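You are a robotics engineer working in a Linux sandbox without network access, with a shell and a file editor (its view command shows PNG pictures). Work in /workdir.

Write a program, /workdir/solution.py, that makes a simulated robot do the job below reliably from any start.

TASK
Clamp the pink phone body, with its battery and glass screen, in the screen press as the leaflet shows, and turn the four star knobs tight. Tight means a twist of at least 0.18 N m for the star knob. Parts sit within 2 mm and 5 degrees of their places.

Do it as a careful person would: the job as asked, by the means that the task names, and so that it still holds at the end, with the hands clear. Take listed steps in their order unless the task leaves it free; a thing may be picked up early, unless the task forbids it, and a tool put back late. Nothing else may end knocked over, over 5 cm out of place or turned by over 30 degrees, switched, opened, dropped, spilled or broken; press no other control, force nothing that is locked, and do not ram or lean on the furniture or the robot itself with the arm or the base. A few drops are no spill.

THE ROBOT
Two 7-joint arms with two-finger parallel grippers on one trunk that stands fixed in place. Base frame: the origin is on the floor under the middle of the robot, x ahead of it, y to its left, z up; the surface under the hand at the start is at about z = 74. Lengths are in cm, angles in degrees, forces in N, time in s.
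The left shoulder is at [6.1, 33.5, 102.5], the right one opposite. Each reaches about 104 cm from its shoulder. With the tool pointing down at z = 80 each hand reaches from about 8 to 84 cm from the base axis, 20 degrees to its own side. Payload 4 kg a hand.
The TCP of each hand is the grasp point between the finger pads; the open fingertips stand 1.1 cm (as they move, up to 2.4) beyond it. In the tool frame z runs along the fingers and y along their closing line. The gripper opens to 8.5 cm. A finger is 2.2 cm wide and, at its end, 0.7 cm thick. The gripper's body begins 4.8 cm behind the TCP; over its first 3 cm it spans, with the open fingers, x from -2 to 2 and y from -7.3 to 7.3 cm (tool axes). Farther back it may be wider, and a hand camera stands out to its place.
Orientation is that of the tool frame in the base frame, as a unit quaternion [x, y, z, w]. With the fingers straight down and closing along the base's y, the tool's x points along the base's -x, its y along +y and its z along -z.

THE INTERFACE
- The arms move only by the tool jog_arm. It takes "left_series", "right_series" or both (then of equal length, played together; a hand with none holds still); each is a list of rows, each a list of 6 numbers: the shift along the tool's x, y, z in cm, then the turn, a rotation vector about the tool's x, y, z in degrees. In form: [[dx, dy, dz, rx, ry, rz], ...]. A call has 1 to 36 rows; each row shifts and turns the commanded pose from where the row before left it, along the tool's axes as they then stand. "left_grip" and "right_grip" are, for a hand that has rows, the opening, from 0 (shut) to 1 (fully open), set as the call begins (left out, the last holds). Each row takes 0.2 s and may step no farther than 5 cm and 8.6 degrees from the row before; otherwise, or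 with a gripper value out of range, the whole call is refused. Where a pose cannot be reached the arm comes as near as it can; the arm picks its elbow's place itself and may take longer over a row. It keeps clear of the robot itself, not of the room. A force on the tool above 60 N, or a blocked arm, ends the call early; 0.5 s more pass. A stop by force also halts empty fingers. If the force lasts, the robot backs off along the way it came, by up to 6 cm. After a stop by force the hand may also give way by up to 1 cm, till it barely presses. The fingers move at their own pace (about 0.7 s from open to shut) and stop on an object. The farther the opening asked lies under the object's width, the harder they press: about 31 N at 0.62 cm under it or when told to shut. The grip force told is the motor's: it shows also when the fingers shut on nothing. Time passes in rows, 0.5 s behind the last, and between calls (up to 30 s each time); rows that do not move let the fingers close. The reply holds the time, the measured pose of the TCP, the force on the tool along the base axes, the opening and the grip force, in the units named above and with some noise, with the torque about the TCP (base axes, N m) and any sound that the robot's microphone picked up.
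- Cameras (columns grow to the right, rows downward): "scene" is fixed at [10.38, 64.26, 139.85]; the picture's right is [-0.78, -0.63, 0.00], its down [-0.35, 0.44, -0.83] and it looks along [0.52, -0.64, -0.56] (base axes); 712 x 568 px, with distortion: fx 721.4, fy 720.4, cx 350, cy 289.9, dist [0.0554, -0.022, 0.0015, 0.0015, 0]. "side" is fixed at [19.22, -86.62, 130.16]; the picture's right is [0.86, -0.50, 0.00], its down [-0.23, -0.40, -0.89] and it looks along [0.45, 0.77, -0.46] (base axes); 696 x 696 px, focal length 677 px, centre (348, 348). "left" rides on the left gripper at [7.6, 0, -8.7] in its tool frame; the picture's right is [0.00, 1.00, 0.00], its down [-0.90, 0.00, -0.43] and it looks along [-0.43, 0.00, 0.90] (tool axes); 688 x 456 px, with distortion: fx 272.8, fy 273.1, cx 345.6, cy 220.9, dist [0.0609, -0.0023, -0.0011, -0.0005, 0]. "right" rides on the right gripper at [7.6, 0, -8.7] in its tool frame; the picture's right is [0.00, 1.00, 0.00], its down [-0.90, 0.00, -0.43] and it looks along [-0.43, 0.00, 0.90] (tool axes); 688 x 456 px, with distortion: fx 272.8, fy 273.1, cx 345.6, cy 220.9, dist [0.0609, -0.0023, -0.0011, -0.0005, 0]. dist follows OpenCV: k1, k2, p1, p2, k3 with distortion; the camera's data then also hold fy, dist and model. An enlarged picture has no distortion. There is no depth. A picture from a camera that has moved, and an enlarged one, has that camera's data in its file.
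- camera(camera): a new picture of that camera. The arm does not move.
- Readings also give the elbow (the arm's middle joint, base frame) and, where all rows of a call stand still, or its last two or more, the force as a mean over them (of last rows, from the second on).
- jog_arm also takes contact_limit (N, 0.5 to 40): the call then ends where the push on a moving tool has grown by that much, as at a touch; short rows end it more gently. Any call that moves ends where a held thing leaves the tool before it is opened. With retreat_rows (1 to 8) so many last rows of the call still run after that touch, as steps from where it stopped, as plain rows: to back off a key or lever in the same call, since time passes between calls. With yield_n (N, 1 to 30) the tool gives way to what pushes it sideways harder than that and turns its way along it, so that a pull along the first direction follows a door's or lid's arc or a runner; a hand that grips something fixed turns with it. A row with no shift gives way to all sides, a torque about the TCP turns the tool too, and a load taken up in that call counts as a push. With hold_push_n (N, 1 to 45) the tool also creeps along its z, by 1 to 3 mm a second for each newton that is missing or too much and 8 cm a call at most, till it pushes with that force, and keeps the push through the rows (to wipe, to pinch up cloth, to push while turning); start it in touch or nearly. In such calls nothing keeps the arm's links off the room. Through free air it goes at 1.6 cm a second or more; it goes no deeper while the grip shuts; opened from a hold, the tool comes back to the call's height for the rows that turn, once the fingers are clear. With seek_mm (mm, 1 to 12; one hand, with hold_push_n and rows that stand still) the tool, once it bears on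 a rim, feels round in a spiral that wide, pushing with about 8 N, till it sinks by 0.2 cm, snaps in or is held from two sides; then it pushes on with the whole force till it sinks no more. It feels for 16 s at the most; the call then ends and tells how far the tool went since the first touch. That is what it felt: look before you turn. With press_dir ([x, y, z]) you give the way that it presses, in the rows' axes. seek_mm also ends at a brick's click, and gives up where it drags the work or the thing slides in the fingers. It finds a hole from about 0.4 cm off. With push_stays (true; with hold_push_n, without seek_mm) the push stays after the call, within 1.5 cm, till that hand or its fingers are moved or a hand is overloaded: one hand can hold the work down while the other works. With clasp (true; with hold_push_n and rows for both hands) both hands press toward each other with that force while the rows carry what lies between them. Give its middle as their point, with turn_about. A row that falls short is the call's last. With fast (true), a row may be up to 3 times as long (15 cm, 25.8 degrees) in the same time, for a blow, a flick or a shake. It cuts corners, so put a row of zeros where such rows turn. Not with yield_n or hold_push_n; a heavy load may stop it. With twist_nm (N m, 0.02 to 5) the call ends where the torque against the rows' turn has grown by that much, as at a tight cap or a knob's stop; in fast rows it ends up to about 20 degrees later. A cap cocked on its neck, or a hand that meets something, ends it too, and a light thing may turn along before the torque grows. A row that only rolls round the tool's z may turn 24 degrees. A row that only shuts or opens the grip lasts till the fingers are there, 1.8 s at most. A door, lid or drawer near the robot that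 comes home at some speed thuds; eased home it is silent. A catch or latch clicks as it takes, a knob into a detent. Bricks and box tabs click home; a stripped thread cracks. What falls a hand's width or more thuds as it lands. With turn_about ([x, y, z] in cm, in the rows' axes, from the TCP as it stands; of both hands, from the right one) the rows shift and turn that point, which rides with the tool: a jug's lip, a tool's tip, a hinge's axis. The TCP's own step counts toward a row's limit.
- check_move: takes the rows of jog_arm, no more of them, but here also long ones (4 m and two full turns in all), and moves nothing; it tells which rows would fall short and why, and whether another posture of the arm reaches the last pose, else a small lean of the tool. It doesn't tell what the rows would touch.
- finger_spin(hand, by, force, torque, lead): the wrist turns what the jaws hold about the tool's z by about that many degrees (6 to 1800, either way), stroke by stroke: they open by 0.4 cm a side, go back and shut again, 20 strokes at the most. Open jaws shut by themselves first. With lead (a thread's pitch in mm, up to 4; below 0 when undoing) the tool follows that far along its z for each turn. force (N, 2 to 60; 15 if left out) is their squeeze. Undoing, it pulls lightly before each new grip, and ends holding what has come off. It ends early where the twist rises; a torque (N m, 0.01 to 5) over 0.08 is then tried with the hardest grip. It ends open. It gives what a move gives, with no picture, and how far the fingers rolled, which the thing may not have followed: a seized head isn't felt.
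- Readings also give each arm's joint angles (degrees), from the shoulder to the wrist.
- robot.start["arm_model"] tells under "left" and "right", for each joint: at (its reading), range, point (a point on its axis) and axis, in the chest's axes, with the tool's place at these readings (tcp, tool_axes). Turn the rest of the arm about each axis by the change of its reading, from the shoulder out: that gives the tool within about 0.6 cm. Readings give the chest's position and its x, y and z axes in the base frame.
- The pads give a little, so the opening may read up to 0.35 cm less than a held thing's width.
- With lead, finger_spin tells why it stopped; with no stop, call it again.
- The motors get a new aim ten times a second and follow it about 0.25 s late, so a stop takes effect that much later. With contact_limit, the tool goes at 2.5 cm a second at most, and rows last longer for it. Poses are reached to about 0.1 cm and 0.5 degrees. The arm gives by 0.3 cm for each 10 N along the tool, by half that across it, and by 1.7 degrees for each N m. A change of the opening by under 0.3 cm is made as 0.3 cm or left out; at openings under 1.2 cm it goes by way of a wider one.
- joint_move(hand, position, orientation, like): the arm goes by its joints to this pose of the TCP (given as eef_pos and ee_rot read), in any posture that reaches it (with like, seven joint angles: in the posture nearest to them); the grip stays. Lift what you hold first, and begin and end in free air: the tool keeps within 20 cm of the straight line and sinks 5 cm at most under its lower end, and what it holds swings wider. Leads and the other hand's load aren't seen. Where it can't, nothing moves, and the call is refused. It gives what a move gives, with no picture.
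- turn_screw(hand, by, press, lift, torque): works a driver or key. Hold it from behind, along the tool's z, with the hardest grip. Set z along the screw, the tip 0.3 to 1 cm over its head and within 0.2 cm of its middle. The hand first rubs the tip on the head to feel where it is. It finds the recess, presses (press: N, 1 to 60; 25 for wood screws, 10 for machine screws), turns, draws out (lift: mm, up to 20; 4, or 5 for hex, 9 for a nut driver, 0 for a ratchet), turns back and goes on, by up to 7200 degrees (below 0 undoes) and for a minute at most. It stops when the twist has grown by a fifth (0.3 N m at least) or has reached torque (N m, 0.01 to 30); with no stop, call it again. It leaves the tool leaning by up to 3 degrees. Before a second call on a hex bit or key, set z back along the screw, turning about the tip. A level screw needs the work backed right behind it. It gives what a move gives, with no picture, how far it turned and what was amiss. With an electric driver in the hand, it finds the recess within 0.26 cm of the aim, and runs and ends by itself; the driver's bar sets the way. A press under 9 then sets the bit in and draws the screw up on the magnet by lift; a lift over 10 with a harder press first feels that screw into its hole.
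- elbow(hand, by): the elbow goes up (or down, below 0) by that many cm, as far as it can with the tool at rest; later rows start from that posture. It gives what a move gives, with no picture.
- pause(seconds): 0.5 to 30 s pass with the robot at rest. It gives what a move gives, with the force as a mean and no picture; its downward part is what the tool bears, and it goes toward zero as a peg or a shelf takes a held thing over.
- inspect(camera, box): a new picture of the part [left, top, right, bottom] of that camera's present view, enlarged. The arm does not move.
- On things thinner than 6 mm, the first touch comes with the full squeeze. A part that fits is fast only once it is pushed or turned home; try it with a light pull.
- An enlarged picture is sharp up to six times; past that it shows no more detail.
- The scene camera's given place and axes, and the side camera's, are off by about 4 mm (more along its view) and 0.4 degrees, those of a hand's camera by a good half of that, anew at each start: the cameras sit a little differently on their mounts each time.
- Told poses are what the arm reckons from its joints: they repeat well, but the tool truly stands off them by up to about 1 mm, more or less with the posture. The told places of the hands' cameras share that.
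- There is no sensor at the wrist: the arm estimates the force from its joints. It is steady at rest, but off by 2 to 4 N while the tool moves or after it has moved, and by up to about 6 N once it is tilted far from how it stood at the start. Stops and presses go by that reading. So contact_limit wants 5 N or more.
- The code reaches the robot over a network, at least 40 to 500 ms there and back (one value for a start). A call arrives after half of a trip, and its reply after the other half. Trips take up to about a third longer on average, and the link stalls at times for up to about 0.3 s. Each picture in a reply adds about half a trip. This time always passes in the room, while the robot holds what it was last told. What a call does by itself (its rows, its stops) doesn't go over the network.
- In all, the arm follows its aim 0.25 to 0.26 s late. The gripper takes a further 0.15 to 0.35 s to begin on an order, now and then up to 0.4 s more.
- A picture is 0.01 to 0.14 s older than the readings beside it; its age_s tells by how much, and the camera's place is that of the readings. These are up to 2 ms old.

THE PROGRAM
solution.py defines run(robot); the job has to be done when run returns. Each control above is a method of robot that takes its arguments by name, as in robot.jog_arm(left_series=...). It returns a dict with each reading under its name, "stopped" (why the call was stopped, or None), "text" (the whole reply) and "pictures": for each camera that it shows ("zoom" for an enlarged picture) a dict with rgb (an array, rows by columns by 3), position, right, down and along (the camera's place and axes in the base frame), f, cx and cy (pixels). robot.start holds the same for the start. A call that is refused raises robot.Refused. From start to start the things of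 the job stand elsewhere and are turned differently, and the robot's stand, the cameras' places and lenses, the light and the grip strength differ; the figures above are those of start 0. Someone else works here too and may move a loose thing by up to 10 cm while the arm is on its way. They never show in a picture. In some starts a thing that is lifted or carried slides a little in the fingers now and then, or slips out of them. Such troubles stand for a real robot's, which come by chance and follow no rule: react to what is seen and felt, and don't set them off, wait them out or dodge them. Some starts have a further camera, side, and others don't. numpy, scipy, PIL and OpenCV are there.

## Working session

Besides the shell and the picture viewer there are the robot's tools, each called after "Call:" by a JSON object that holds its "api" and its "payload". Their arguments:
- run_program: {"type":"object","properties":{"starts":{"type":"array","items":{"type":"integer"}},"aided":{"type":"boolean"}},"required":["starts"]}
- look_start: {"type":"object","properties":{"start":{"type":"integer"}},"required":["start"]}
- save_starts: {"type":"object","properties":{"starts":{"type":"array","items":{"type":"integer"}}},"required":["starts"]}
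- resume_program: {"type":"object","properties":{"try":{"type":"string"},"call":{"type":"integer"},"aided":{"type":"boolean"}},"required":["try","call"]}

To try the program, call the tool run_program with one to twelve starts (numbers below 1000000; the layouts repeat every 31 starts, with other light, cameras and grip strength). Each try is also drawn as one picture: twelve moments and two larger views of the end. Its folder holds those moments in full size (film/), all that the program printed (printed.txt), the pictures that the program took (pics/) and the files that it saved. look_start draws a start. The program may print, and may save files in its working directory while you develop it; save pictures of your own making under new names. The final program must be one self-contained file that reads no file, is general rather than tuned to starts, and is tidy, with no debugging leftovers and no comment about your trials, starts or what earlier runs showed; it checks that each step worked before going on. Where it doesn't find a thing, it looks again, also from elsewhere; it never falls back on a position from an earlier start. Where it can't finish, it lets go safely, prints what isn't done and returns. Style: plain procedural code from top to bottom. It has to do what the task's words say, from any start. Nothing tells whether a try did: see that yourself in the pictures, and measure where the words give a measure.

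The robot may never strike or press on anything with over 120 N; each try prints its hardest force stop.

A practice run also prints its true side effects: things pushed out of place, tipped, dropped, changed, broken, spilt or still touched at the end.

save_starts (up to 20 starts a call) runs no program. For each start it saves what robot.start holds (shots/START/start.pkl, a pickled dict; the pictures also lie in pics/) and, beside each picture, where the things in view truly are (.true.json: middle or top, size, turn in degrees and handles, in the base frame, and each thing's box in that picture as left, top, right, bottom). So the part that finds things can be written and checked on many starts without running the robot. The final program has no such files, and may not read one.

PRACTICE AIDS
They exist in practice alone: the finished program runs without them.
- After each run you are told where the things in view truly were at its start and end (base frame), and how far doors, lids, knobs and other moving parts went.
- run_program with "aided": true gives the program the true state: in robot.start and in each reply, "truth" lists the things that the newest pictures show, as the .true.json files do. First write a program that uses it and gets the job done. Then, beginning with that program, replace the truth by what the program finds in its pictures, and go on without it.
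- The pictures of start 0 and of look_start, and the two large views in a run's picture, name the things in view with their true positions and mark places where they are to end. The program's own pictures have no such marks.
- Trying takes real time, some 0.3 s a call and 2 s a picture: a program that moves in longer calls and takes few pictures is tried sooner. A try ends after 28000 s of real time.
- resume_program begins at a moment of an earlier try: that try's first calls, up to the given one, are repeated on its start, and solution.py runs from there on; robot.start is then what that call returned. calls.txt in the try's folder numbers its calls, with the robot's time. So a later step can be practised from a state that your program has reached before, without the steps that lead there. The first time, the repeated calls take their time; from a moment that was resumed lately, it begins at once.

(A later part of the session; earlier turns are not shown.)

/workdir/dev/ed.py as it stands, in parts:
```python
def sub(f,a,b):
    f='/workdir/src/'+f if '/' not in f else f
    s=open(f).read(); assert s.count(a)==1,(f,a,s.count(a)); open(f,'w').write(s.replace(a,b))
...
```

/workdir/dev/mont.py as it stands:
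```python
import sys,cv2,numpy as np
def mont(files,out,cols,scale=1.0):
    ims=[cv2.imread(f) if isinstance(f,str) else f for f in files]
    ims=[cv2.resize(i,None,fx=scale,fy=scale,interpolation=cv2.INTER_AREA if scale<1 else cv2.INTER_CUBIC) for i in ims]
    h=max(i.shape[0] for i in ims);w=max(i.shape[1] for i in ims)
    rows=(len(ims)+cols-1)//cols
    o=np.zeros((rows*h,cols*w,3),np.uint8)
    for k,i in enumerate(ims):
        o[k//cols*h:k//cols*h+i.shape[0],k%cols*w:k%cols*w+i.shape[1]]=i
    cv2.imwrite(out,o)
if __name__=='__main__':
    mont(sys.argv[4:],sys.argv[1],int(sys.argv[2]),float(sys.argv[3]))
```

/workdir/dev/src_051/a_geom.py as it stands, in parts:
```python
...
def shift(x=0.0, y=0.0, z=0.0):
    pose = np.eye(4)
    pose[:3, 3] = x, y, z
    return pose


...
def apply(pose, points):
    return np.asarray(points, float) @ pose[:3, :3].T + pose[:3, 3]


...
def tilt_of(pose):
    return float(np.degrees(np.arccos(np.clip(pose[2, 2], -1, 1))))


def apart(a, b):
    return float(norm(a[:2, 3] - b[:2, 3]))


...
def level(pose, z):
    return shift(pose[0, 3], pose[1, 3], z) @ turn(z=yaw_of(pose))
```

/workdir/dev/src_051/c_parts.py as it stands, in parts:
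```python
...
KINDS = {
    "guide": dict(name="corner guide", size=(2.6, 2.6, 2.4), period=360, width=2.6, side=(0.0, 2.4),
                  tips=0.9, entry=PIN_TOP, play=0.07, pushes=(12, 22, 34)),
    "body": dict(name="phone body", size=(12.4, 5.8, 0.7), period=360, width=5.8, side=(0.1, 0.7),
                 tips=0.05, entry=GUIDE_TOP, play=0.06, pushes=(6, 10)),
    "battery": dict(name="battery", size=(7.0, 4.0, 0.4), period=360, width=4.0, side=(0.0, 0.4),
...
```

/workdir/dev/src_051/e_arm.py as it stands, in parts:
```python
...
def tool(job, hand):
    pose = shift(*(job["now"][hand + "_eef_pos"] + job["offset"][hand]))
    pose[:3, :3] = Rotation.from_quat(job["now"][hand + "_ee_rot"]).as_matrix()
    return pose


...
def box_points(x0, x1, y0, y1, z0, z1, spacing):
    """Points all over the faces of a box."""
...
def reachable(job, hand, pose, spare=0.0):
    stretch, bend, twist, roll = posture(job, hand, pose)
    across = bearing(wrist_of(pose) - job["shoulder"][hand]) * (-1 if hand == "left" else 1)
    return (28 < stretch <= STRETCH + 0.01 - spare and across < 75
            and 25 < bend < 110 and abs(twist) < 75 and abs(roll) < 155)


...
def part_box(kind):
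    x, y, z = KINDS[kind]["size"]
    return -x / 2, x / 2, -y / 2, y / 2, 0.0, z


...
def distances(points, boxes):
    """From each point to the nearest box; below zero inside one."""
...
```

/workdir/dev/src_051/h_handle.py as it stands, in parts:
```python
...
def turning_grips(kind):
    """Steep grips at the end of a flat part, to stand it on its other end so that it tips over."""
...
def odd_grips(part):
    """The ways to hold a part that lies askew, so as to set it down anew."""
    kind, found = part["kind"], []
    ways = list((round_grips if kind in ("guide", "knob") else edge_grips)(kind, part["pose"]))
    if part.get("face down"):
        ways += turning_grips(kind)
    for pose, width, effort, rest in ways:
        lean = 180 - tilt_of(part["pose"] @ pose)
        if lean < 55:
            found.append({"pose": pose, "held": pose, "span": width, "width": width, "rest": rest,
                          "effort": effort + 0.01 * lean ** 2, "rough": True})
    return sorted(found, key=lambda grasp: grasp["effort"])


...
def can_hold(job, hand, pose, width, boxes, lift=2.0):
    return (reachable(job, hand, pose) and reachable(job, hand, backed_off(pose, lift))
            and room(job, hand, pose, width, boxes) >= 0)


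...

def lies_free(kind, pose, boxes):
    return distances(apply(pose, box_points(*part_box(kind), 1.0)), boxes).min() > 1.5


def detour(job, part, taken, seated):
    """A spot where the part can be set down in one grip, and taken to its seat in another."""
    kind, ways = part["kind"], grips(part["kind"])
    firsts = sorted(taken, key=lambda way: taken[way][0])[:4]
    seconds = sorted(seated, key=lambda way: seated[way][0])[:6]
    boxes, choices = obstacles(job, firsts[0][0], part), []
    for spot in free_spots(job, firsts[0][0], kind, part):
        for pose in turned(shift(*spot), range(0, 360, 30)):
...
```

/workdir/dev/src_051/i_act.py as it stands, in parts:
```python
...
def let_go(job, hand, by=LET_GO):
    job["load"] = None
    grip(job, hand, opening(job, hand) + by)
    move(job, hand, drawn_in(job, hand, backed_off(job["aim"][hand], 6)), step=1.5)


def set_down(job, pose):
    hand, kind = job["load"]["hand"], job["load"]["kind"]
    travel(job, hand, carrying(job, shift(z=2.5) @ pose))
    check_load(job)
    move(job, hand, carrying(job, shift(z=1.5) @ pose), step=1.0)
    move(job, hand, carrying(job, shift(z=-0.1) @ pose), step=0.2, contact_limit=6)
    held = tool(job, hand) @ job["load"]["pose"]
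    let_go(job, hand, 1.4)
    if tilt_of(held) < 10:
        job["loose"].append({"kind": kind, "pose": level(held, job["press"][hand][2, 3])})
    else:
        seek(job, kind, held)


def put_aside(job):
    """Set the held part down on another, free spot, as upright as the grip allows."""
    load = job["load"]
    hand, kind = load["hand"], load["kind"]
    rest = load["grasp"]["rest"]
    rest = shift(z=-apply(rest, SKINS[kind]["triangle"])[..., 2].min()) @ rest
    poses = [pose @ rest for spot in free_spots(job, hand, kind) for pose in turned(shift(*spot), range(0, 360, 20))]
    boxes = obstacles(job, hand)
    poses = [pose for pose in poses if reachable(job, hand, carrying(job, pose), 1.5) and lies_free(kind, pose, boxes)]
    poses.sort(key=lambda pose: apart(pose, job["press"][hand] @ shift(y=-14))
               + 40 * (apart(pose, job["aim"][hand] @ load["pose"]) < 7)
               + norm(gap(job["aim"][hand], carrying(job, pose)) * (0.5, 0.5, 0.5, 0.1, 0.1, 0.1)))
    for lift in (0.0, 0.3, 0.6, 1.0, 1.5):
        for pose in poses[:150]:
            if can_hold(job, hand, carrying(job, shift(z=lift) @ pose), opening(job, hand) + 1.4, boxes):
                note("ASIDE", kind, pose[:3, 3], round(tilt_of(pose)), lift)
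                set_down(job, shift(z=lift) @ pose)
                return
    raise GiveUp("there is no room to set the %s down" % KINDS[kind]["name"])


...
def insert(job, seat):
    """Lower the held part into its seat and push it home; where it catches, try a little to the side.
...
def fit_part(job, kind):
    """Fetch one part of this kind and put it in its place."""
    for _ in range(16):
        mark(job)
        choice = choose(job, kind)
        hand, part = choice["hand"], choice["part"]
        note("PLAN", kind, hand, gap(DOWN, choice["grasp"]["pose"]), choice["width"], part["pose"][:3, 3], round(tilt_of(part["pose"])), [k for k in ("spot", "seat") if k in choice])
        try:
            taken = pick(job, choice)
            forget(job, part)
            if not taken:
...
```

Call:
{"api": "run_program", "payload": {"starts": [143,29,5,16]}}

```text
start 143: the program ran to its end; ended at 1199 s after 728 calls; force stops 1, the hardest at 60 N; side effects: none; picture: runs/052_start143/film.png
truly, at the start (base frame, cm): corner guide middle [78.8, -36.7, 75.2], turned 163.0 degrees; corner guide middle [51.7, -45.3, 75.2], turned 118.0 degrees; corner guide middle [59.1, -19.6, 75.2], turned 94.0 degrees; corner guide middle [74.3, -12.2, 75.2], turned 32.0 degrees; pink phone body middle [42.3, 8.0, 75.3], turned 30.0 degrees; slim battery middle [46.8, 0.2, 75.2], turned 30.0 degrees; glass screen middle [63.4, 26.4, 75.1], turned -10.0 degrees; foam pad middle [61.8, 17.5, 75.3], turned -10.0 degrees; pressure plate middle [61.7, -33.7, 74.5], turned -5.0 degrees; cross bar middle [47.4, -31.4, 74.5], turned -155.0 degrees; cross bar middle [44.7, -15.1, 74.5], turned 99.0 degrees; star knob middle [73.2, -26.3, 75.0], turned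 164.0 degrees; star knob middle [66.8, -41.5, 75.0], turned -74.0 degrees; star knob middle [61.2, -25.5, 75.0], turned 72.0 degrees; star knob middle [67.6, -18.6, 75.0], turned 104.0 degrees; parts rest middle [44.6, 4.1, 74.5], turned -60.0 degrees
truly, at the end (base frame, cm): corner guide middle [63.2, -11.0, 76.6], turned -90.0 degrees; corner guide middle [57.8, -11.0, 76.6], turned 180.0 degrees; corner guide middle [57.8, 1.0, 76.6], turned 90.0 degrees; corner guide middle [63.2, 1.0, 76.6], turned 0.0 degrees; pink phone body middle [60.6, -4.9, 75.9], turned -90.0 degrees; slim battery middle [60.6, -3.8, 76.1], turned -90.0 degrees; glass screen middle [36.4, -7.0, 74.1], turned -60.0 degrees; foam pad middle [61.8, 17.5, 75.3], turned -10.0 degrees; pressure plate middle [61.7, -33.7, 74.5], turned -5.0 degrees; cross bar middle [47.4, -31.4, 74.5], turned -155.0 degrees; cross bar middle [44.7, -15.1, 74.5], turned 99.0 degrees; star knob middle [73.2, -26.3, 75.0], turned 164.0 degrees; star knob middle [66.8, -41.5, 75.0], turned -74.0 degrees; star knob middle [61.2, -25.5, 75.0], turned 72.0 degrees; star knob middle [67.6, -18.6, 75.0], turned 104.0 degrees; purple cell middle [52.4, -51.5, 77.6], turned -90.0 degrees
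Not finished: the glass screen could not be put in its place. Still to do: glass screen, foam pad, pressure plate, cross bar, star knob, tightening the star knobs.
ISSED glass; [477 753s] AGAIN glass; [500 796s] ASIDE glass [36.49 -7.03 74.05] 0 0.0; [508 806s] AGAIN glass; [529 843s] SLIPPED glass [36.36 -6.96 76.65]; [552 884s] MISSED glass; [553 886s] AGAIN glass; [575 926s] MISSED glass; [576 928s] AGAIN glass; [599 971s] ASIDE glass [48.5  12.94 73.95] 0 0.0; [607 982s] AGAIN glass; [629 1019s] ASIDE glass [40.49 -7.06 74.01] 0 0.0; [637 1030s] AGAIN glass; [661 1078s] ASIDE glass [36.5   0.95 74.01] 0 0.0; [669 1088s] AGAIN glass; [692 1130s] ASIDE glass [40.49 -7.03 80.11] 104 0.0; [721 1187s] ASIDE glass [36.49 -7.05 74.02] 0 0.0; [728 1199s] END cpu 252 real 1213

start 29: the program ran to its end; ended at 956 s after 473 calls; force stops 0; side effects: none; picture: runs/052_start29/film.png
truly, at the start (base frame, cm): corner guide middle [68.7, -15.7, 75.2], turned -39.0 degrees; corner guide middle [56.2, -17.1, 75.2], turned -66.0 degrees; corner guide middle [91.5, -28.9, 75.2], turned 95.0 degrees; corner guide middle [54.8, -9.7, 75.2], turned -55.0 degrees; pink phone body middle [54.2, 25.8, 75.3], turned -18.0 degrees; slim battery middle [51.4, 17.2, 75.2], turned -18.0 degrees; glass screen middle [74.2, 29.1, 75.1], turned -19.0 degrees; foam pad middle [71.3, 20.6, 75.3], turned -19.0 degrees; pressure plate middle [56.7, -28.3, 74.5], turned -81.0 degrees; cross bar middle [40.0, -6.0, 74.5], turned 91.0 degrees; cross bar middle [78.6, -34.4, 74.5], turned -143.0 degrees; star knob middle [74.7, -21.4, 75.0], turned -149.0 degrees; star knob middle [76.4, -14.4, 75.0], turned -166.0 degrees; star knob middle [48.9, -35.0, 75.0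], turned 110.0 degrees; star knob middle [78.4, -6.4, 75.0], turned 82.0 degrees; parts rest middle [52.8, 21.5, 74.5], turned -108.0 degrees
truly, at the end (base frame, cm): corner guide middle [62.8, 6.0, 76.6], turned 90.0 degrees; corner guide middle [62.8, -6.0, 76.6], turned -180.0 degrees; corner guide middle [68.2, -6.0, 76.6], turned -90.0 degrees; corner guide middle [68.1, 6.0, 76.6], turned 0.0 degrees; pink phone body middle [65.5, 0.0, 75.9], turned -90.0 degrees; slim battery middle [65.5, 1.3, 76.1], turned -90.0 degrees; glass screen middle [65.5, 0.0, 76.4], turned -90.0 degrees; foam pad middle [71.3, 20.6, 75.3], turned -19.0 degrees; pressure plate middle [56.7, -28.3, 74.5], turned -81.0 degrees; cross bar middle [40.0, -6.0, 74.5], turned 91.0 degrees; cross bar middle [78.6, -34.4, 74.5], turned -143.0 degrees; star knob middle [74.7, -21.4, 75.0], turned -149.0 degrees; star knob middle [76.4, -14.4, 75.0], turned -166.0 degrees; star knob middle [48.9, -35.0, 75.0], turned 110.0 degrees; star knob middle [78.4, -6.4, 75.0], turned 82.0 degrees; yellow lead middle [45.8, 49.0, 74.2]
Not finished: test over. Still to do: foam pad, pressure plate, cross bar, star knob, tightening the star knobs.
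2 132s] MISSED guide; [73 134s] AGAIN guide; [162 299s] NOPLAN guide; [174 324s] NOPLAN guide; [184 350s] ASIDE guide [53.5  -2.   73.99] 0 0.0; [215 410s] FLIPTEST body; [225 431s] ASIDE body [49.5   2.   80.19] 104 0.0; [255 503s] ASIDE body [45.49  6.   80.2 ] 104 0.0; [299 590s] FLIPTEST battery; [310 615s] ASIDE battery [49.5   2.   77.49] 104 0.0; [340 686s] ASIDE battery [45.49  6.   77.5 ] 104 0.0; [368 748s] MISSED battery; [369 750s] AGAIN battery; [421 850s] FLIPTEST glass; [432 875s] ASIDE glass [49.5   2.01 74.  ] 0 0.0; [433 879s] SLIPPED glass [58.34 11.78 85.56]; [473 956s] END cpu 128 real 894

start 5: the program ran to its end; ended at 470 s after 310 calls; force stops 0; side effects: none; picture: runs/052_start5/film.png
truly, at the start (base frame, cm): corner guide middle [41.6, -25.4, 75.2], turned -6.0 degrees; corner guide middle [40.9, 5.9, 75.2], turned 179.0 degrees; corner guide middle [73.5, -18.4, 75.2], turned 69.0 degrees; corner guide middle [49.5, 1.6, 75.2], turned -164.0 degrees; pink phone body middle [42.4, 30.2, 75.3], turned 14.0 degrees; slim battery middle [44.6, 21.5, 75.2], turned 14.0 degrees; glass screen middle [69.5, 40.0, 75.1], turned -2.0 degrees; foam pad middle [69.2, 31.0, 75.3], turned -2.0 degrees; pressure plate middle [64.0, -23.5, 74.5], turned -67.0 degrees; cross bar middle [72.7, 18.7, 74.5], turned -15.0 degrees; cross bar middle [82.8, -19.0, 74.5], turned 155.0 degrees; star knob middle [58.6, -10.0, 75.0], turned 122.0 degrees; star knob middle [43.1, -14.8, 75.0], turned -162.0 degrees; star knob middle [72.9, -2.4, 75.0], turned -99.0 degrees; star knob middle [46.1, -24.4, 75.0], turned -98.0 degrees; purple cell middle [52.4, -36.5, 77.6], turned -90.0 degrees
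truly, at the end (base frame, cm): corner guide middle [63.2, 15.9, 76.6], turned 0.0 degrees; corner guide middle [63.2, 4.0, 76.6], turned -90.0 degrees; corner guide middle [57.8, 16.0, 76.6], turned 90.0 degrees; corner guide middle [57.9, 4.0, 76.6], turned -180.0 degrees; pink phone body middle [60.6, 10.0, 75.9], turned -90.0 degrees; slim battery middle [60.6, 11.1, 76.1], turned -90.0 degrees; glass screen middle [60.5, 10.0, 76.4], turned 90.0 degrees; foam pad middle [69.2, 31.0, 75.3], turned -2.0 degrees; pressure plate middle [64.0, -23.5, 74.5], turned -67.0 degrees; cross bar middle [72.7, 18.7, 74.5], turned -15.0 degrees; cross bar middle [82.8, -19.0, 74.5], turned 155.0 degrees; star knob middle [58.6, -10.0, 75.0], turned 122.0 degrees; star knob middle [43.1, -14.8, 75.0], turned -162.0 degrees; star knob middle [72.9, -2.4, 75.0], turned -99.0 degrees; star knob middle [46.1, -24.4, 75.0], turned -98.0 degrees; purple cell middle [52.4, -44.5, 77.6], turned -90.0 degrees
Not finished: test over. Still to do: foam pad, pressure plate, cross bar, star knob, tightening the star knobs.
[169 252s] FLIPTEST body; [180 273s] ASIDE body [44.51  7.98 74.07] 0 0.0; [211 316s] FLIPTEST battery; [221 333s] ASIDE battery [44.51  7.98 74.05] 0 0.0; [267 397s] FLIPTEST glass; [277 413s] ASIDE glass [44.51  7.98 74.07] 0 0.0; [310 470s] END cpu 37 real 522

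start 16: the program ran to its end; ended at 694 s after 409 calls; force stops 0; side effects: none; picture: runs/052_start16/film.png
truly, at the start (base frame, cm): corner guide middle [48.4, 6.1, 75.2], turned 29.0 degrees; corner guide middle [84.1, -35.9, 75.2], turned -172.0 degrees; corner guide middle [56.1, -17.7, 75.2], turned -81.0 degrees; corner guide middle [80.3, 2.3, 75.2], turned 63.0 degrees; pink phone body middle [59.2, 20.6, 75.3], turned -4.0 degrees; slim battery middle [58.5, 11.6, 75.2], turned -4.0 degrees; glass screen middle [75.4, 24.9, 75.1], turned 2.0 degrees; foam pad middle [75.7, 15.9, 75.3], turned 2.0 degrees; pressure plate middle [60.6, -27.7, 74.5], turned -146.0 degrees; cross bar middle [41.6, -9.5, 74.5], turned 89.0 degrees; cross bar middle [45.6, -25.2, 74.5], turned 34.0 degrees; star knob middle [77.4, -24.1, 75.0], turned 2.0 degrees; star knob middle [76.1, -19.0, 75.0], turned 84.0 degrees; star knob middle [79.4, -10.4, 75.0], turned -145.0 degrees; star knob middle [69.5, -42.3, 75.0], turned 57.0 degrees; parts rest middle [58.8, 16.1, 74.5], turned -94.0 degrees
truly, at the end (base frame, cm): corner guide middle [62.9, 0.9, 76.6], turned 89.0 degrees; corner guide middle [62.8, -11.0, 76.6], turned 180.0 degrees; corner guide middle [68.2, -11.0, 76.6], turned -90.0 degrees; corner guide middle [68.2, 1.0, 76.6], turned 0.0 degrees; pink phone body middle [65.6, -5.1, 75.9], turned -90.0 degrees; slim battery middle [65.6, -3.9, 76.1], turned -90.0 degrees; glass screen middle [65.5, -5.1, 76.4], turned -90.0 degrees; foam pad middle [75.7, 15.9, 75.3], turned 2.0 degrees; pressure plate middle [60.6, -27.7, 74.5], turned -146.0 degrees; cross bar middle [41.6, -9.5, 74.5], turned 89.0 degrees; cross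 bar middle [45.6, -25.2, 74.5], turned 34.0 degrees; star knob middle [77.4, -24.1, 75.0], turned 2.0 degrees; star knob middle [76.1, -19.0, 75.0], turned 84.0 degrees; star knob middle [79.4, -10.4, 75.0], turned -145.0 degrees; star knob middle [69.5, -42.3, 75.0], turned 57.0 degrees; yellow lead middle [45.8, 44.0, 74.2]
Not finished: test over. Still to do: foam pad, pressure plate, cross bar, star knob, tightening the star knobs.
[181 278s] FLIPTEST body; [191 295s] ASIDE body [45.45  0.97 80.14] 104 0.0; [221 360s] ASIDE body [41.45  0.97 80.15] 104 0.0; [265 438s] FLIPTEST battery; [275 454s] ASIDE battery [49.46  0.99 73.95] 0 0.0; [323 523s] FLIPTEST glass; [334 548s] ASIDE glass [45.45  0.97 80.03] 104 0.0; [364 614s] ASIDE glass [41.45  0.97 80.05] 104 0.0; [409 694s] END cpu 85 real 721
```

```bash
cd /workdir && dev/lg 052_start143 200 730 | grep -v "tamped\|row 14\|press \[\|AGAIN\|hover\|entered" | cut -c1-135 | sed -n 1,130p
```

```text
[205] fallen body [36.39 -11.43 74.84] 179 69 0.69 0.83 0.69 [0 0 0 -1.2 -1. -0.1]
[205] PLAN body left [0 0 -2.03 0 0 0.] 7.2 [36.4 -11.44 73.94] 0 []
[208] askew body [-0.02 0.02 -0.04 -0.02 0.35 -0.05] 0.96
[214] gripped 5.79 21.1 [0.02 -0.07 -0.1 0 0.22 0.17]
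[216] held body [-0.09 -0.07 0.01 -0.01 -0.53 -0.28] 0.96 0.95 0.97 5.79
[216] ASIDE body [36.49 -3.05 74.02] 0 0.0
[218] held body [-0.01 0.01 0 -0.1 -0.11 0.07] 0.97 0.96 0.89 5.79
[222] PLAN body right [0 0 -2.03 0 0 -180.] 7.2 [36.51 -3.1 73.94] 0 ['seat']
[225] sight body [36.57 -3.02 73.96] [0.09 -0.04 0.02 0 0.04 -0.08] 0.56 0.02 62.57 1.0
[237] fallen body [36.55 -3.05 74.8] 179 -100 0.71 0.83 0.69 [0 0 0 -0.7 0.4 -0.]
[237] PLAN body left [-4.88 0 -2.14 0 48. 0.] 7.2 [36.54 -3.04 73.94] 0 []
[240] askew body [-0.01 -0.05 -0.04 0 0.08 -0.04] 0.98
[246] gripped 5.79 21.2 [0.01 0.08 -0.07 -0.07 0.1 -0.02]
[248] held body [-0.02 0.06 -0.01 0.26 -0.14 0.07] 0.94 0.94 0.93 5.79
[248] ASIDE body [36.49 -11.05 80.22] 104 0.0
[250] held body [0.04 0.01 0.01 -0.1 0.16 -0.03] 0.97 0.96 1.0 5.79
[267] fallen body [38.61 -6.23 74.11] 0 59 0.87 0.9 0.8 [0 0 0 0.5 -0.3 0.]
[267] PLAN body right [0 0 -2.03 0 0 -180.] 7.2 [38.61 -6.23 73.94] 0 ['seat']
[269] sight body [38.59 -6.26 74.01] [-0.03 0 0.07 0 0.11 -0.02] 0.91 0.91 62.57 0.92
[275] gripped 5.79 20.5 [0.05 0.06 -0.06 -0.1 -0.06 0.27]
[277] held body [0.06 -0.06 0.03 0.02 0.21 -0.03] 0.99 0.99 0.88 5.79
[279] held body [0 0 0 0.04 0 -0.] 0.99 0.97 0.75 5.79
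[286] held body [0 0 0 0.03 -0.02 -0.02] 0.96 0.89 0.73 5.79
[287] <jog_arm> stopped in row 15 force
[287] pushed 6 [-0.01 -0.01 0.07 0.32 0.15 -0.16] [-0.3 0.6 1.6]
[288] held body [0 0 0 -0.04 -0.08 -0.02] 0.89 0.64 0.81 5.79
[292] PLACED body [-0.05 0.02 0.06 0.4 -0.12 -0.16] 0.81 0.52 0.91
[292] FLIPTEST battery
[292] PLAN battery left [2.65 0 -2.24 81.72 0 -160.38] 5.4 [46.76 0.15 74.94] 0 []
[295] askew battery [0.08 -0.11 -0.07 -0.01 0.12 -0.03] 0.74
[301] gripped 4.01 25.7 [0.01 0.01 -0.06 -0.21 -0.11 -0.05]
[303] held battery [0.02 -0.01 0.02 0.06 0.06 0.23] 0.97 0.96 0.8 4.01
[303] ASIDE battery [40.49 -7.06 77.5] 104 0.0
[305] held battery [-0.01 0 0.01 0.05 0.07 -0.02] 0.98 0.97 0.85 4.01
[322] fallen battery [42.35 -5.13 74.42] 178 35 0.67 0.75 0.62 [0 0 0 0.7 -0.1 0.1]
[322] PLAN battery left [2.42 0 -2.35 73.21 0 -164.44] 5.4 [42.34 -5.13 73.94] 0 []
[325] askew battery [-0.04 -0.02 -0.03 -0.01 0.14 0.11] 0.98
[331] gripped 4.01 20.8 [0.07 0.04 -0.02 -0.13 -0.01 -0.15]
[333] held battery [0.05 -0.04 0.02 -0.01 -0.21 0.13] 0.98 0.98 1.0 4.01
[333] ASIDE battery [36.5 0.95 77.5] 104 0.0
[335] held battery [0 -0.01 -0.18 -0.06 4.31 -0.08] 0.96 0.95 1.0 4.01
[351] fallen battery [39.09 1.71 74.43] 8 21 0.84 0.88 0.72 [0 0 0 0.2 -0.1 0.1]
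[351] PLAN battery left [0 0 -2.41 0 0 -180.] 5.4 [39.09 1.71 74.43] 8 []
[353] askew battery [-0.02 -0.01 0.01 0.26 0.16 -0.02] 0.94
[359] gripped 3.12 0.1 [0.04 -0.03 -0.04 -0.24 0.17 -0.1]
[360] MISSED battery
[373] fallen battery [39.1 1.15 73.9] 2 26 0.81 0.81 0.69 [0 0 0.1 -0.6 -0.3 0.3]
[373] PLAN battery right [0 0 -2.41 0 0 -180.] 5.4 [39.1 1.15 73.94] 0 ['seat']
[376] sight battery [39.06 1.14 73.94] [-0.03 0.01 0.01 0 0 -0.17] 0.86 0.69 46.09 0.74
[382] gripped 4.01 25.4 [0 0 0 -0.11 -0.03 -0.03]
[384] held battery [0.05 0 0.01 -0.03 0.26 0.03] 0.93 0.91 0.66 4.01
[386] held battery [0 0.01 0 0.06 0.11 -0.12] 0.8 0.74 0.53 4.01
[392] <jog_arm> stopped in row 6 force
[396] PLACED battery [0.01 -0.02 0.09 0.36 -0.35 0.04] 0.91 0.91 0.52
[400] <jog_arm> stopped in row 13 force
[412] PLACED battery [0 -0.02 -0.07 0.25 0 -0.09] 0.92 0.92 0.57
[413] phone shift [0.09 0.1]
[413] FLIPTEST glass
[413] PLAN glass right [-5.07 0 -2.05 0 54. 0.] 7.2 [63.37 26.35 74.92] 0 []
[415] askew glass [-0.15 0.07 0.05 0.09 0.16 -0.15] 0.91
[421] gripped 5.79 25.3 [-0.01 0 -0.04 -0.23 0.07 0.08]
[423] held glass [-0.03 -0.03 0 0.07 0.05 0.33] 0.98 0.98 1.0 5.79
[423] ASIDE glass [40.49 -7.03 80.11] 104 0.0
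[425] held glass [0.01 0.01 0.01 -0.01 -0.16 0.05] 0.98 0.98 1.0 5.79
[441] fallen glass [46.79 -9.11 74.75] 169 161 0.64 0.82 0.62 [0 0 0 0.9 -0.5 0.1]
[441] PLAN glass left [0.04 0.16 -1.84 5.3 7.99 0.37] 7.2 [46.78 -9.16 74.46] 11 []
[444] askew glass [0.02 0.01 -0.06 0.03 -0.01 0.11] 0.94
[450] <jog_arm> stopped in row 3 held thing left the tool
[451] gripped 4.92 0.2 [0.17 -0.03 -0.47 0.25 0.1 -0.02]
[452] MISSED glass
[466] fallen glass [47.16 -8.11 74.29] 180 -18 0.65 0.87 0.61 [0 0 0 -1.2 0.1 0.1]
[466] PLAN glass left [-1.57 0 -1.98 0 0 -180.] 7.2 [47.16 -8.11 73.94] 0 []
[469] askew glass [-0.09 -0.02 -0.05 -0.02 0.16 -0.03] 0.93
[475] gripped 4.64 2.4 [0.19 0.04 -0.52 -0.17 0.43 -0.06]
[476] MISSED glass
[490] fallen glass [47.15 -8.54 74.3] 179 161 0.64 0.8 0.63 [0 0 0 -0.1 1.4 -180.]
[490] PLAN glass right [0.04 0 -2.11 0 8. 0.] 7.2 [47.15 -8.54 73.94] 0 []
[492] askew glass [-0.02 0.01 0.03 -0.01 -0.49 0.03] 0.96
[498] gripped 5.79 25.5 [0.01 -0.01 -0.03 0 0.27 -0.09]
[500] held glass [-0.02 -0.01 -0.02 0.06 -0.03 -0.13] 0.94 0.93 0.85 5.79
[500] ASIDE glass [36.49 -7.03 74.05] 0 0.0
[502] held glass [0 0 0.03 0.07 0.18 0.11] 0.98 0.98 1.0 5.79
[504] <jog_arm> stopped in row 8 force
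[506] PLAN glass right [-0.03 0 -1.98 0 0 0.] 7.2 [36.53 -7.02 73.94] 0 ['seat']
[508] sight glass [36.45 -7.01 73.96] [0.07 0.04 0.03 0 -0.05 -0.05] 0.76 0.05 44.95 1.0
[520] fallen glass [36.47 -7.01 74.28] 179 140 0.76 0.91 0.75 [0 0 0 0.1 -0.1 0.]
[520] PLAN glass right [-0.03 0 -1.98 0 0 0.] 7.2 [36.47 -7. 73.94] 0 []
[522] askew glass [0.03 0.01 0.03 0.06 -0.25 0.01] 0.97
[528] gripped 5.32 0.9 [0.03 -0.1 -0.34 0.19 -0.05 0.06]
[529] <jog_arm> stopped in row 2 held thing left the tool
[529] SLIPPED glass [36.36 -6.96 76.65]
[543] fallen glass [36.65 -6.84 74.28] 179 -40 0.78 0.92 0.78 [0 0 0 -0.2 0.2 0.]
[543] PLAN glass right [0.03 0 -1.98 0 0 -180.] 7.2 [36.65 -6.84 73.94] 0 []
[545] askew glass [-0.02 -0.01 0.03 -0.03 0.27 0.] 0.97
[551] gripped 5.0 1.7 [0 -0.13 -0.39 0.53 -0.03 0.28]
[552] MISSED glass
[565] fallen glass [36.95 -6.53 74.28] 179 -40 0.77 0.93 0.75 [0 0 0 0.1 0.7 180.]
[565] PLAN glass right [-0.03 0 -1.98 0 0 0.] 7.2 [36.95 -6.53 73.94] 0 []
[567] askew glass [-0.02 0 0.03 -0.04 -0.04 -0.02] 0.99
[573] <jog_arm> stops so far: 1, the hardest at 60 N | stopped in row 1 force on the tool passed its limit at 60 N (the readings a
[574] <jog_arm> stops so far: 1, the hardest at 60 N
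[574] gripped 4.96 0.7 [0.02 0.29 -0.34 -0.82 -0.41 -0.04]
[575] <jog_arm> stops so far: 1, the hardest at 60 N
[575] MISSED glass
[576] <jog_arm> stops so far: 1, the hardest at 60 N
[577] <jog_arm> stops so far: 1, the hardest at 60 N
[579] <jog_arm> stops so far: 1, the hardest at 60 N
[581] <jog_arm> stops so far: 1, the hardest at 60 N
[583] <jog_arm> stops so far: 1, the hardest at 60 N
[585] <jog_arm> stops so far: 1, the hardest at 60 N
[587] <jog_arm> stops so far: 1, the hardest at 60 N
[588] fallen glass [37.76 -5.5 74.29] 179 140 0.71 0.87 0.7 [0 0 0 -0.2 0 0.1]
[588] PLAN glass left [-0.04 0 -2.11 0 -8. 0.] 7.2 [37.76 -5.49 73.94] 0 []
[589] <jog_arm> stops so far: 1, the hardest at 60 N
[590] <jog_arm> stops so far: 1, the hardest at 60 N
[591] askew glass [0.06 0.02 -0.07 0.01 -0.04 0.05] 0.95
[592] <jog_arm> stops so far: 1, the hardest at 60 N
[593] <jog_arm> stops so far: 1, the hardest at 60 N
[594] <jog_arm> stops so far: 1, the hardest at 60 N
[595] <jog_arm> stops so far: 1, the hardest at 60 N
[596] <jog_arm> stops so far: 1, the hardest at 60 N
[597] <jog_arm> stops so far: 1, the hardest at 60 N
[597] gripped 5.79 25.3 [0.01 -0.01 -0.08 -0.05 0.24 0.03]
[598] <jog_arm> stops so far: 1, the hardest at 60 N
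[599] held glass [0.01 0.01 0.01 -0.03 0.09 -0.14] 0.95 0.95 1.0 5.79
[599] ASIDE glass [48.5 12.94 73.95] 0 0.0
[600] <jog_arm> stops so far: 1, the hardest at 60 N
[601] held glass [0 -0.01 -0.01 0.02 -0.09 0.16] 0.95 0.95 0.98 5.79
[602] <jog_arm> stops so far: 1, the hardest at 60 N
[603] <jog_arm> stops so far: 1, the hardest at 60 N
```

```bash
cd /workdir && for r in runs/052_* runs/04[13]_* runs/03*; do [ -f $r/log.txt ] && dev/lg $(basename $r) 0 2000 | awk -v r=$r '/PLAN/{p=$0} /gripped/{ if (p ~ /PLAN glass/ && p !~ /74\.9|75\.0|74\.8/) print r, substr(p,1,80), "|", $0}'; done | cut -c6-190;  dev/lg 052_start143 603 730 | grep -v "so far\|AGAIN" | cut -c1-135 | tail -22; python dev/mont.py view/m.png 4 0.6 runs/052_start143/dbg_0{520_fallen0,520_fallen1,522_askew,500_held,567_askew,425_held,441_fallen1,694_held}*
```

```text
052_start143 [441] PLAN glass left [0.04 0.16 -1.84 5.3 7.99 0.37] 7.2 [46.78 -9.16 74.46] 11 | [451] gripped 4.92 0.2 [0.17 -0.03 -0.47 0.25 0.1 -0.02]
052_start143 [466] PLAN glass left [-1.57 0 -1.98 0 0 -180.] 7.2 [47.16 -8.11 73.94] 0 [] | [475] gripped 4.64 2.4 [0.19 0.04 -0.52 -0.17 0.43 -0.06]
052_start143 [490] PLAN glass right [0.04 0 -2.11 0 8. 0.] 7.2 [47.15 -8.54 73.94] 0 [] | [498] gripped 5.79 25.5 [0.01 -0.01 -0.03 0 0.27 -0.09]
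052_start143 [520] PLAN glass right [-0.03 0 -1.98 0 0 0.] 7.2 [36.47 -7. 73.94] 0 [] | [528] gripped 5.32 0.9 [0.03 -0.1 -0.34 0.19 -0.05 0.06]
052_start143 [543] PLAN glass right [0.03 0 -1.98 0 0 -180.] 7.2 [36.65 -6.84 73.94] 0 [] | [551] gripped 5.0 1.7 [0 -0.13 -0.39 0.53 -0.03 0.28]
052_start143 [565] PLAN glass right [-0.03 0 -1.98 0 0 0.] 7.2 [36.95 -6.53 73.94] 0 [] | [574] gripped 4.96 0.7 [0.02 0.29 -0.34 -0.82 -0.41 -0.04]
052_start143 [588] PLAN glass left [-0.04 0 -2.11 0 -8. 0.] 7.2 [37.76 -5.49 73.94] 0 [] | [597] gripped 5.79 25.3 [0.01 -0.01 -0.08 -0.05 0.24 0.03]
052_start143 [619] PLAN glass left [-0.04 0 -2.11 0 -8. 0.] 7.2 [48.57 12.84 73.94] 0 [] | [627] gripped 5.79 22.1 [0 -0.07 -0.07 0 -0.05 0.09]
052_start143 [650] PLAN glass left [-0.04 0 -2.11 0 -8. 0.] 7.2 [40.54 -7.15 73.94] 0 [] | [659] gripped 5.79 23.0 [0.03 -0.06 -0.03 -0.09 0.02 0.14]
052_start143 [681] PLAN glass right [-4.92 0 -2.14 0 48. 0.] 7.2 [36.5 0.84 73.94] 0 [] | [690] gripped 5.79 25.1 [0.04 -0.04 -0.07 -0.06 0.17 -0.24]
052_start143 [710] PLAN glass left [1.63 0 -1.98 0 0 -180.] 7.2 [43.45 -11.26 74.66] 6 [] | [719] gripped 5.79 25.6 [0.03 -0.05 -0.02 -0.04 -0.04 -0.14]
052_start16 [353] PLAN glass right [4.92 0 -2.14 73.21 0 -164.44] 7.2 [49.4 -2.32 73.9] 0 [] | [362] gripped 5.8 17.8 [0 -0.05 -0.07 -0.24 -0.05 -0.28]
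052_start16 [383] PLAN glass left [0.03 0 -1.98 0 0 -180.] 7.2 [45.26 -2.18 73.9] 0 ['seat'] | [391] gripped 5.8 18.0 [0.03 0.01 -0.08 -0.03 0.25 0.14]
052_start29 [447] PLAN glass left [0.03 0 -1.98 0 0 -180.] 7.2 [60.97 15.52 73.94] 0 ['seat' | [455] gripped 5.8 43.1 [-0.01 -0.01 -0.07 0.04 0.11 0.07]
052_start5 [283] PLAN glass right [0.03 0 -1.98 0 0 -180.] 7.2 [44.51 7.98 73.95] 0 ['seat' | [292] gripped 5.81 36.0 [-0.02 -0.06 -0.08 -0.34 0 0.27]
034_start69 [374] PLAN glass left [0.03 0 -1.98 0 0 -180.] 7.2 [65.95 23.42 75.55] 4 [] | [382] gripped 5.8 44.4 [0 0.06 -0.06 -0.15 -0.05 -0.13]
034_start69 [390] PLAN glass left [0.03 0 -1.98 0 0 -180.] 7.2 [44.56 19.96 73.94] 0 ['seat' | [398] gripped 5.8 44.0 [-0.01 0.06 -0.06 0 0 0.13]
034_start69 [415] PLAN glass right [0.03 0 -1.98 0 0 -180.] 7.2 [50.05 19.49 74.67] 8 [] | [424] gripped 5.8 43.5 [-0.02 0.06 -0.08 -0.18 0.28 -0.07]
034_start69 [432] PLAN glass right [0.03 0 -1.98 0 0 -180.] 7.2 [40.61 20.07 73.94] 0 ['seat | [440] gripped 5.8 43.5 [-0.02 -0.05 -0.07 -0.36 0.07 -0.01]
036_start107 [335] PLAN glass left [3.23 0.23 -1.64 0 13.77 -179.47] 7.18 [63.04 27.13 74.79] | [343] gripped 5.72 26.9 [0.02 -0.07 -0.13 -0.01 -0.14 0.04]
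036_start107 [351] PLAN glass left [0.03 0 -1.98 0 0 -180.] 7.2 [44.55 12.08 73.97] 0 ['seat' | [359] gripped 5.81 28.6 [0.06 -0.04 -0.06 0.16 0.04 -0.]
037_start113 [324] PLAN glass left [0.03 0 -2.1 0 0 -180.] 7.2 [66.06 28.97 75.52] 1 [] | [332] gripped 5.8 31.6 [0.01 -0.04 -0.04 0.24 -0.13 -0.1]
037_start113 [340] PLAN glass left [0.03 0 -1.98 0 0 -180.] 7.2 [44.49 12. 73.93] 0 ['seat'] | [348] gripped 5.8 31.4 [0.06 -0.03 -0.07 -0.04 -0.11 0.02]
037_start118 [439] PLAN glass right [0.03 0 -1.98 0 0 -180.] 7.2 [44.58 -2.97 73.95] 0 ['seat | [448] gripped 5.81 39.8 [0.03 0.01 -0.09 0 0 0.06]
037_start118 [620] PLAN glass right [-0.03 0 -1.98 0 0 0.] 7.2 [44.59 -3. 73.95] 0 ['seat'] | [628] gripped 5.81 40.4 [0.01 -0.05 -0.05 -0.01 0.16 0.29]
037_start118 [802] PLAN glass left [0.03 0 -1.98 0 0 -180.] 7.2 [44.47 -2.95 73.95] 0 ['seat' | [811] gripped 5.81 32.7 [-0.06 0 -0.05 -0.01 0.16 0.09]
037_start118 [985] PLAN glass left [0.03 0 -1.98 0 0 -180.] 7.2 [44.56 -3.01 73.95] 0 ['seat' | [993] gripped 5.81 32.8 [0.03 0.02 -0.04 0.07 0.09 0.06]
037_start118 [1167] PLAN glass right [-0.03 0 -1.98 0 0 0.] 7.2 [44.48 -3.11 73.95] 0 ['seat' | [1176] gripped 5.81 39.9 [0.03 0 -0.1 -0.1 0.24 -0.03]
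037_start118 [1350] PLAN glass right [0.03 0 -1.98 0 0 -180.] 7.2 [44.57 -2.98 73.95] 0 ['sea | [1358] gripped 5.81 40.0 [-0.05 -0.03 -0.05 -0.09 0.07 0.07]
037_start118 [1530] PLAN glass left [-0.03 0 -1.98 0 0 0.] 7.2 [44.56 -2.97 73.95] 0 ['seat'] | [1539] gripped 5.81 40.7 [-0.02 0.06 -0.11 0 0 -0.23]
037_start118 [1724] PLAN glass right [-0.1 0 -2.23 0 -20 0.] 7.2 [45.91 -11.45 73.95] 0 ['sea | [1732] gripped 5.81 32.5 [0.02 0.02 -0.02 -0.05 0.19 -0.01]
037_start118 [1902] PLAN glass right [0.1 0 -2.23 -31.26 0 -177.27] 7.2 [44.62 -2.95 73.95] 0 | [1910] gripped 5.81 41.2 [-0.02 -0.02 -0.06 -0.01 0.14 -0.02]
037_start118 [1939] PLAN glass left [-0.15 0 -2.22 0 -18. 0.] 7.2 [60.6 -4.94 76.55] 3 [] | [1948] gripped 5.81 40.4 [0.01 0 -0.03 0.22 -0.13 0.09]
037_start118 [1956] PLAN glass right [0.1 0 -2.23 -31.26 0 -177.27] 7.2 [44.52 -2.99 73.95] 0 | [1965] gripped 5.81 39.1 [0.02 0.02 -0.08 0 -0.03 0.26]
[653] askew glass [0.06 0.01 -0.02 -0.06 0.08 0.05] 0.95
[659] gripped 5.79 23.0 [0.03 -0.06 -0.03 -0.09 0.02 0.14]
[661] held glass [0.01 -0.05 -0.03 0.03 0.04 0.2] 0.93 0.92 0.85 5.79
[661] ASIDE glass [36.5 0.95 74.01] 0 0.0
[663] held glass [0.01 0 -0.02 0.07 -0.09 0.1] 0.95 0.95 1.0 5.79
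[667] PLAN glass left [-0.13 0 -2.14 0 -10 0.] 7.2 [36.48 0.88 73.94] 0 ['seat']
[669] sight glass [36.47 0.89 73.9] [0.01 0 -0.04 0 0.05 -0.03] 0.75 0.05 44.95 1.0
[681] fallen glass [36.5 0.84 74.14] 179 120 0.73 0.89 0.72 [0 0 0 0.4 -0.3 0.]
[681] PLAN glass right [-4.92 0 -2.14 0 48. 0.] 7.2 [36.5 0.84 73.94] 0 []
[684] askew glass [-0.03 -0.02 0.07 0.02 0.25 -0.06] 0.99
[690] gripped 5.79 25.1 [0.04 -0.04 -0.07 -0.06 0.17 -0.24]
[692] held glass [-0.02 -0.03 0.02 -0.02 0.04 -0.13] 0.99 0.99 1.0 5.79
[692] ASIDE glass [40.49 -7.03 80.11] 104 0.0
[694] held glass [-0.15 -0.02 0.36 0.09 4.15 0.36] 0.96 0.92 0.98 5.79
[710] fallen glass [43.45 -11.26 74.66] 6 -59 0.81 0.9 0.73 [0 0 0 0.5 0.1 0.]
[710] PLAN glass left [1.63 0 -1.98 0 0 -180.] 7.2 [43.45 -11.26 74.66] 6 []
[713] askew glass [-0.01 0.01 -0.08 -0.03 -0.17 0.01] 0.95
[719] gripped 5.79 25.6 [0.03 -0.05 -0.02 -0.04 -0.04 -0.14]
[721] held glass [0.04 0.05 0 0.16 -0.21 0.03] 0.97 0.96 0.96 5.79
[721] ASIDE glass [36.49 -7.05 74.02] 0 0.0
[723] held glass [0 0 0 0.05 -0.03 0.04] 0.97 0.96 0.98 5.79
[728] END
```

View /workdir/view/m.png

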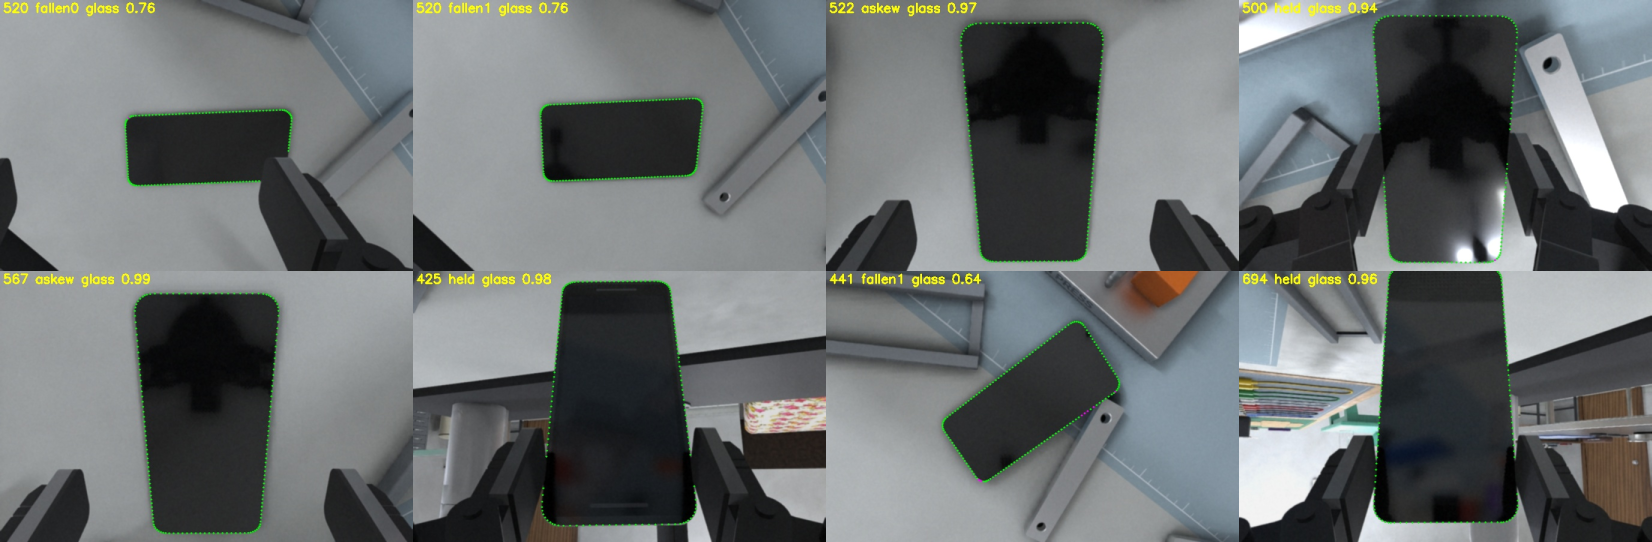

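```bash
cd /workdir && grep -n "def yaw_of" -A4 src/a_geom.py && python - <<'E'
import sys;sys.path.insert(0,'dev')
from ed import *
sub('h_handle.py','''    """The ways to hold a part that lies askew, so as to set it down anew."""
    kind, found = part["kind"], []''','''    """The ways to hold a part that lies askew, so as to set it down anew.

    Upright fingers ride over the rim of a part that lies face down, so there they lean.
    """
    kind, found = part["kind"], []''')
sub('h_handle.py','''        if lean < 55:
''','''        if lean < 55 and (lean > 5 or not part.get("face down")):
''')
sub('h_handle.py','''def lies_free(kind, pose, boxes):
    return distances(apply(pose, box_points(*part_box(kind), 1.0)), boxes).min() > 1.5
''','''def lies_free(kind, pose, boxes):
    """Whether a part let go at this pose has room round it, also once it has tipped over."""
    points = box_points(*part_box(kind), 1.0)
    tipped = level(pose, apply(pose, points)[:, 2].min()) @ shift(0.4 * KINDS[kind]["size"][0] * pose[2, 0])
    return all(distances(apply(p, points), boxes).min() > 1.5 for p in (pose, tipped))


def can_turn_over(job, kind, pose, boxes):
    return any(reachable(job, hand, pose @ way[0], 1.0) and can_hold(job, hand, pose @ way[0], way[1] + 2, boxes)
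               for hand in HANDS for way in turning_grips(kind))
''')
sub('i_act.py','''    held = tool(job, hand) @ job["load"]["pose"]
    let_go(job, hand, 1.4)
    if tilt_of(held) < 10:
        job["loose"].append({"kind": kind, "pose": level(held, job["press"][hand][2, 3])})
''','''    held, over = tool(job, hand) @ job["load"]["pose"], job["load"]["face down"]
    let_go(job, hand, 1.4)
    if tilt_of(held) < 10:
        job["loose"].append({"kind": kind, "pose": level(held, job["press"][hand][2, 3]),
                             "askew": over, "face down": over})
''')
sub('i_act.py','''    poses.sort(key=lambda pose: apart(pose, job["press"][hand] @ shift(y=-14))
''','''    if load["face down"] and tilt_of(rest) < 60:
        bench = job["press"][hand][2, 3]
        poses = [pose for pose in poses if can_turn_over(job, kind, level(pose, bench), boxes)] or poses
    poses.sort(key=lambda pose: apart(pose, job["press"][hand] @ shift(y=-14))
''')
sub('i_act.py','for _ in range(16):','for _ in range(24):')
E
python dev/build.py dev/xf.py
```

```text
81:def yaw_of(pose):
82-    return bearing(pose[:, 0])
83-
84-
85-def tilt_of(pose):
```

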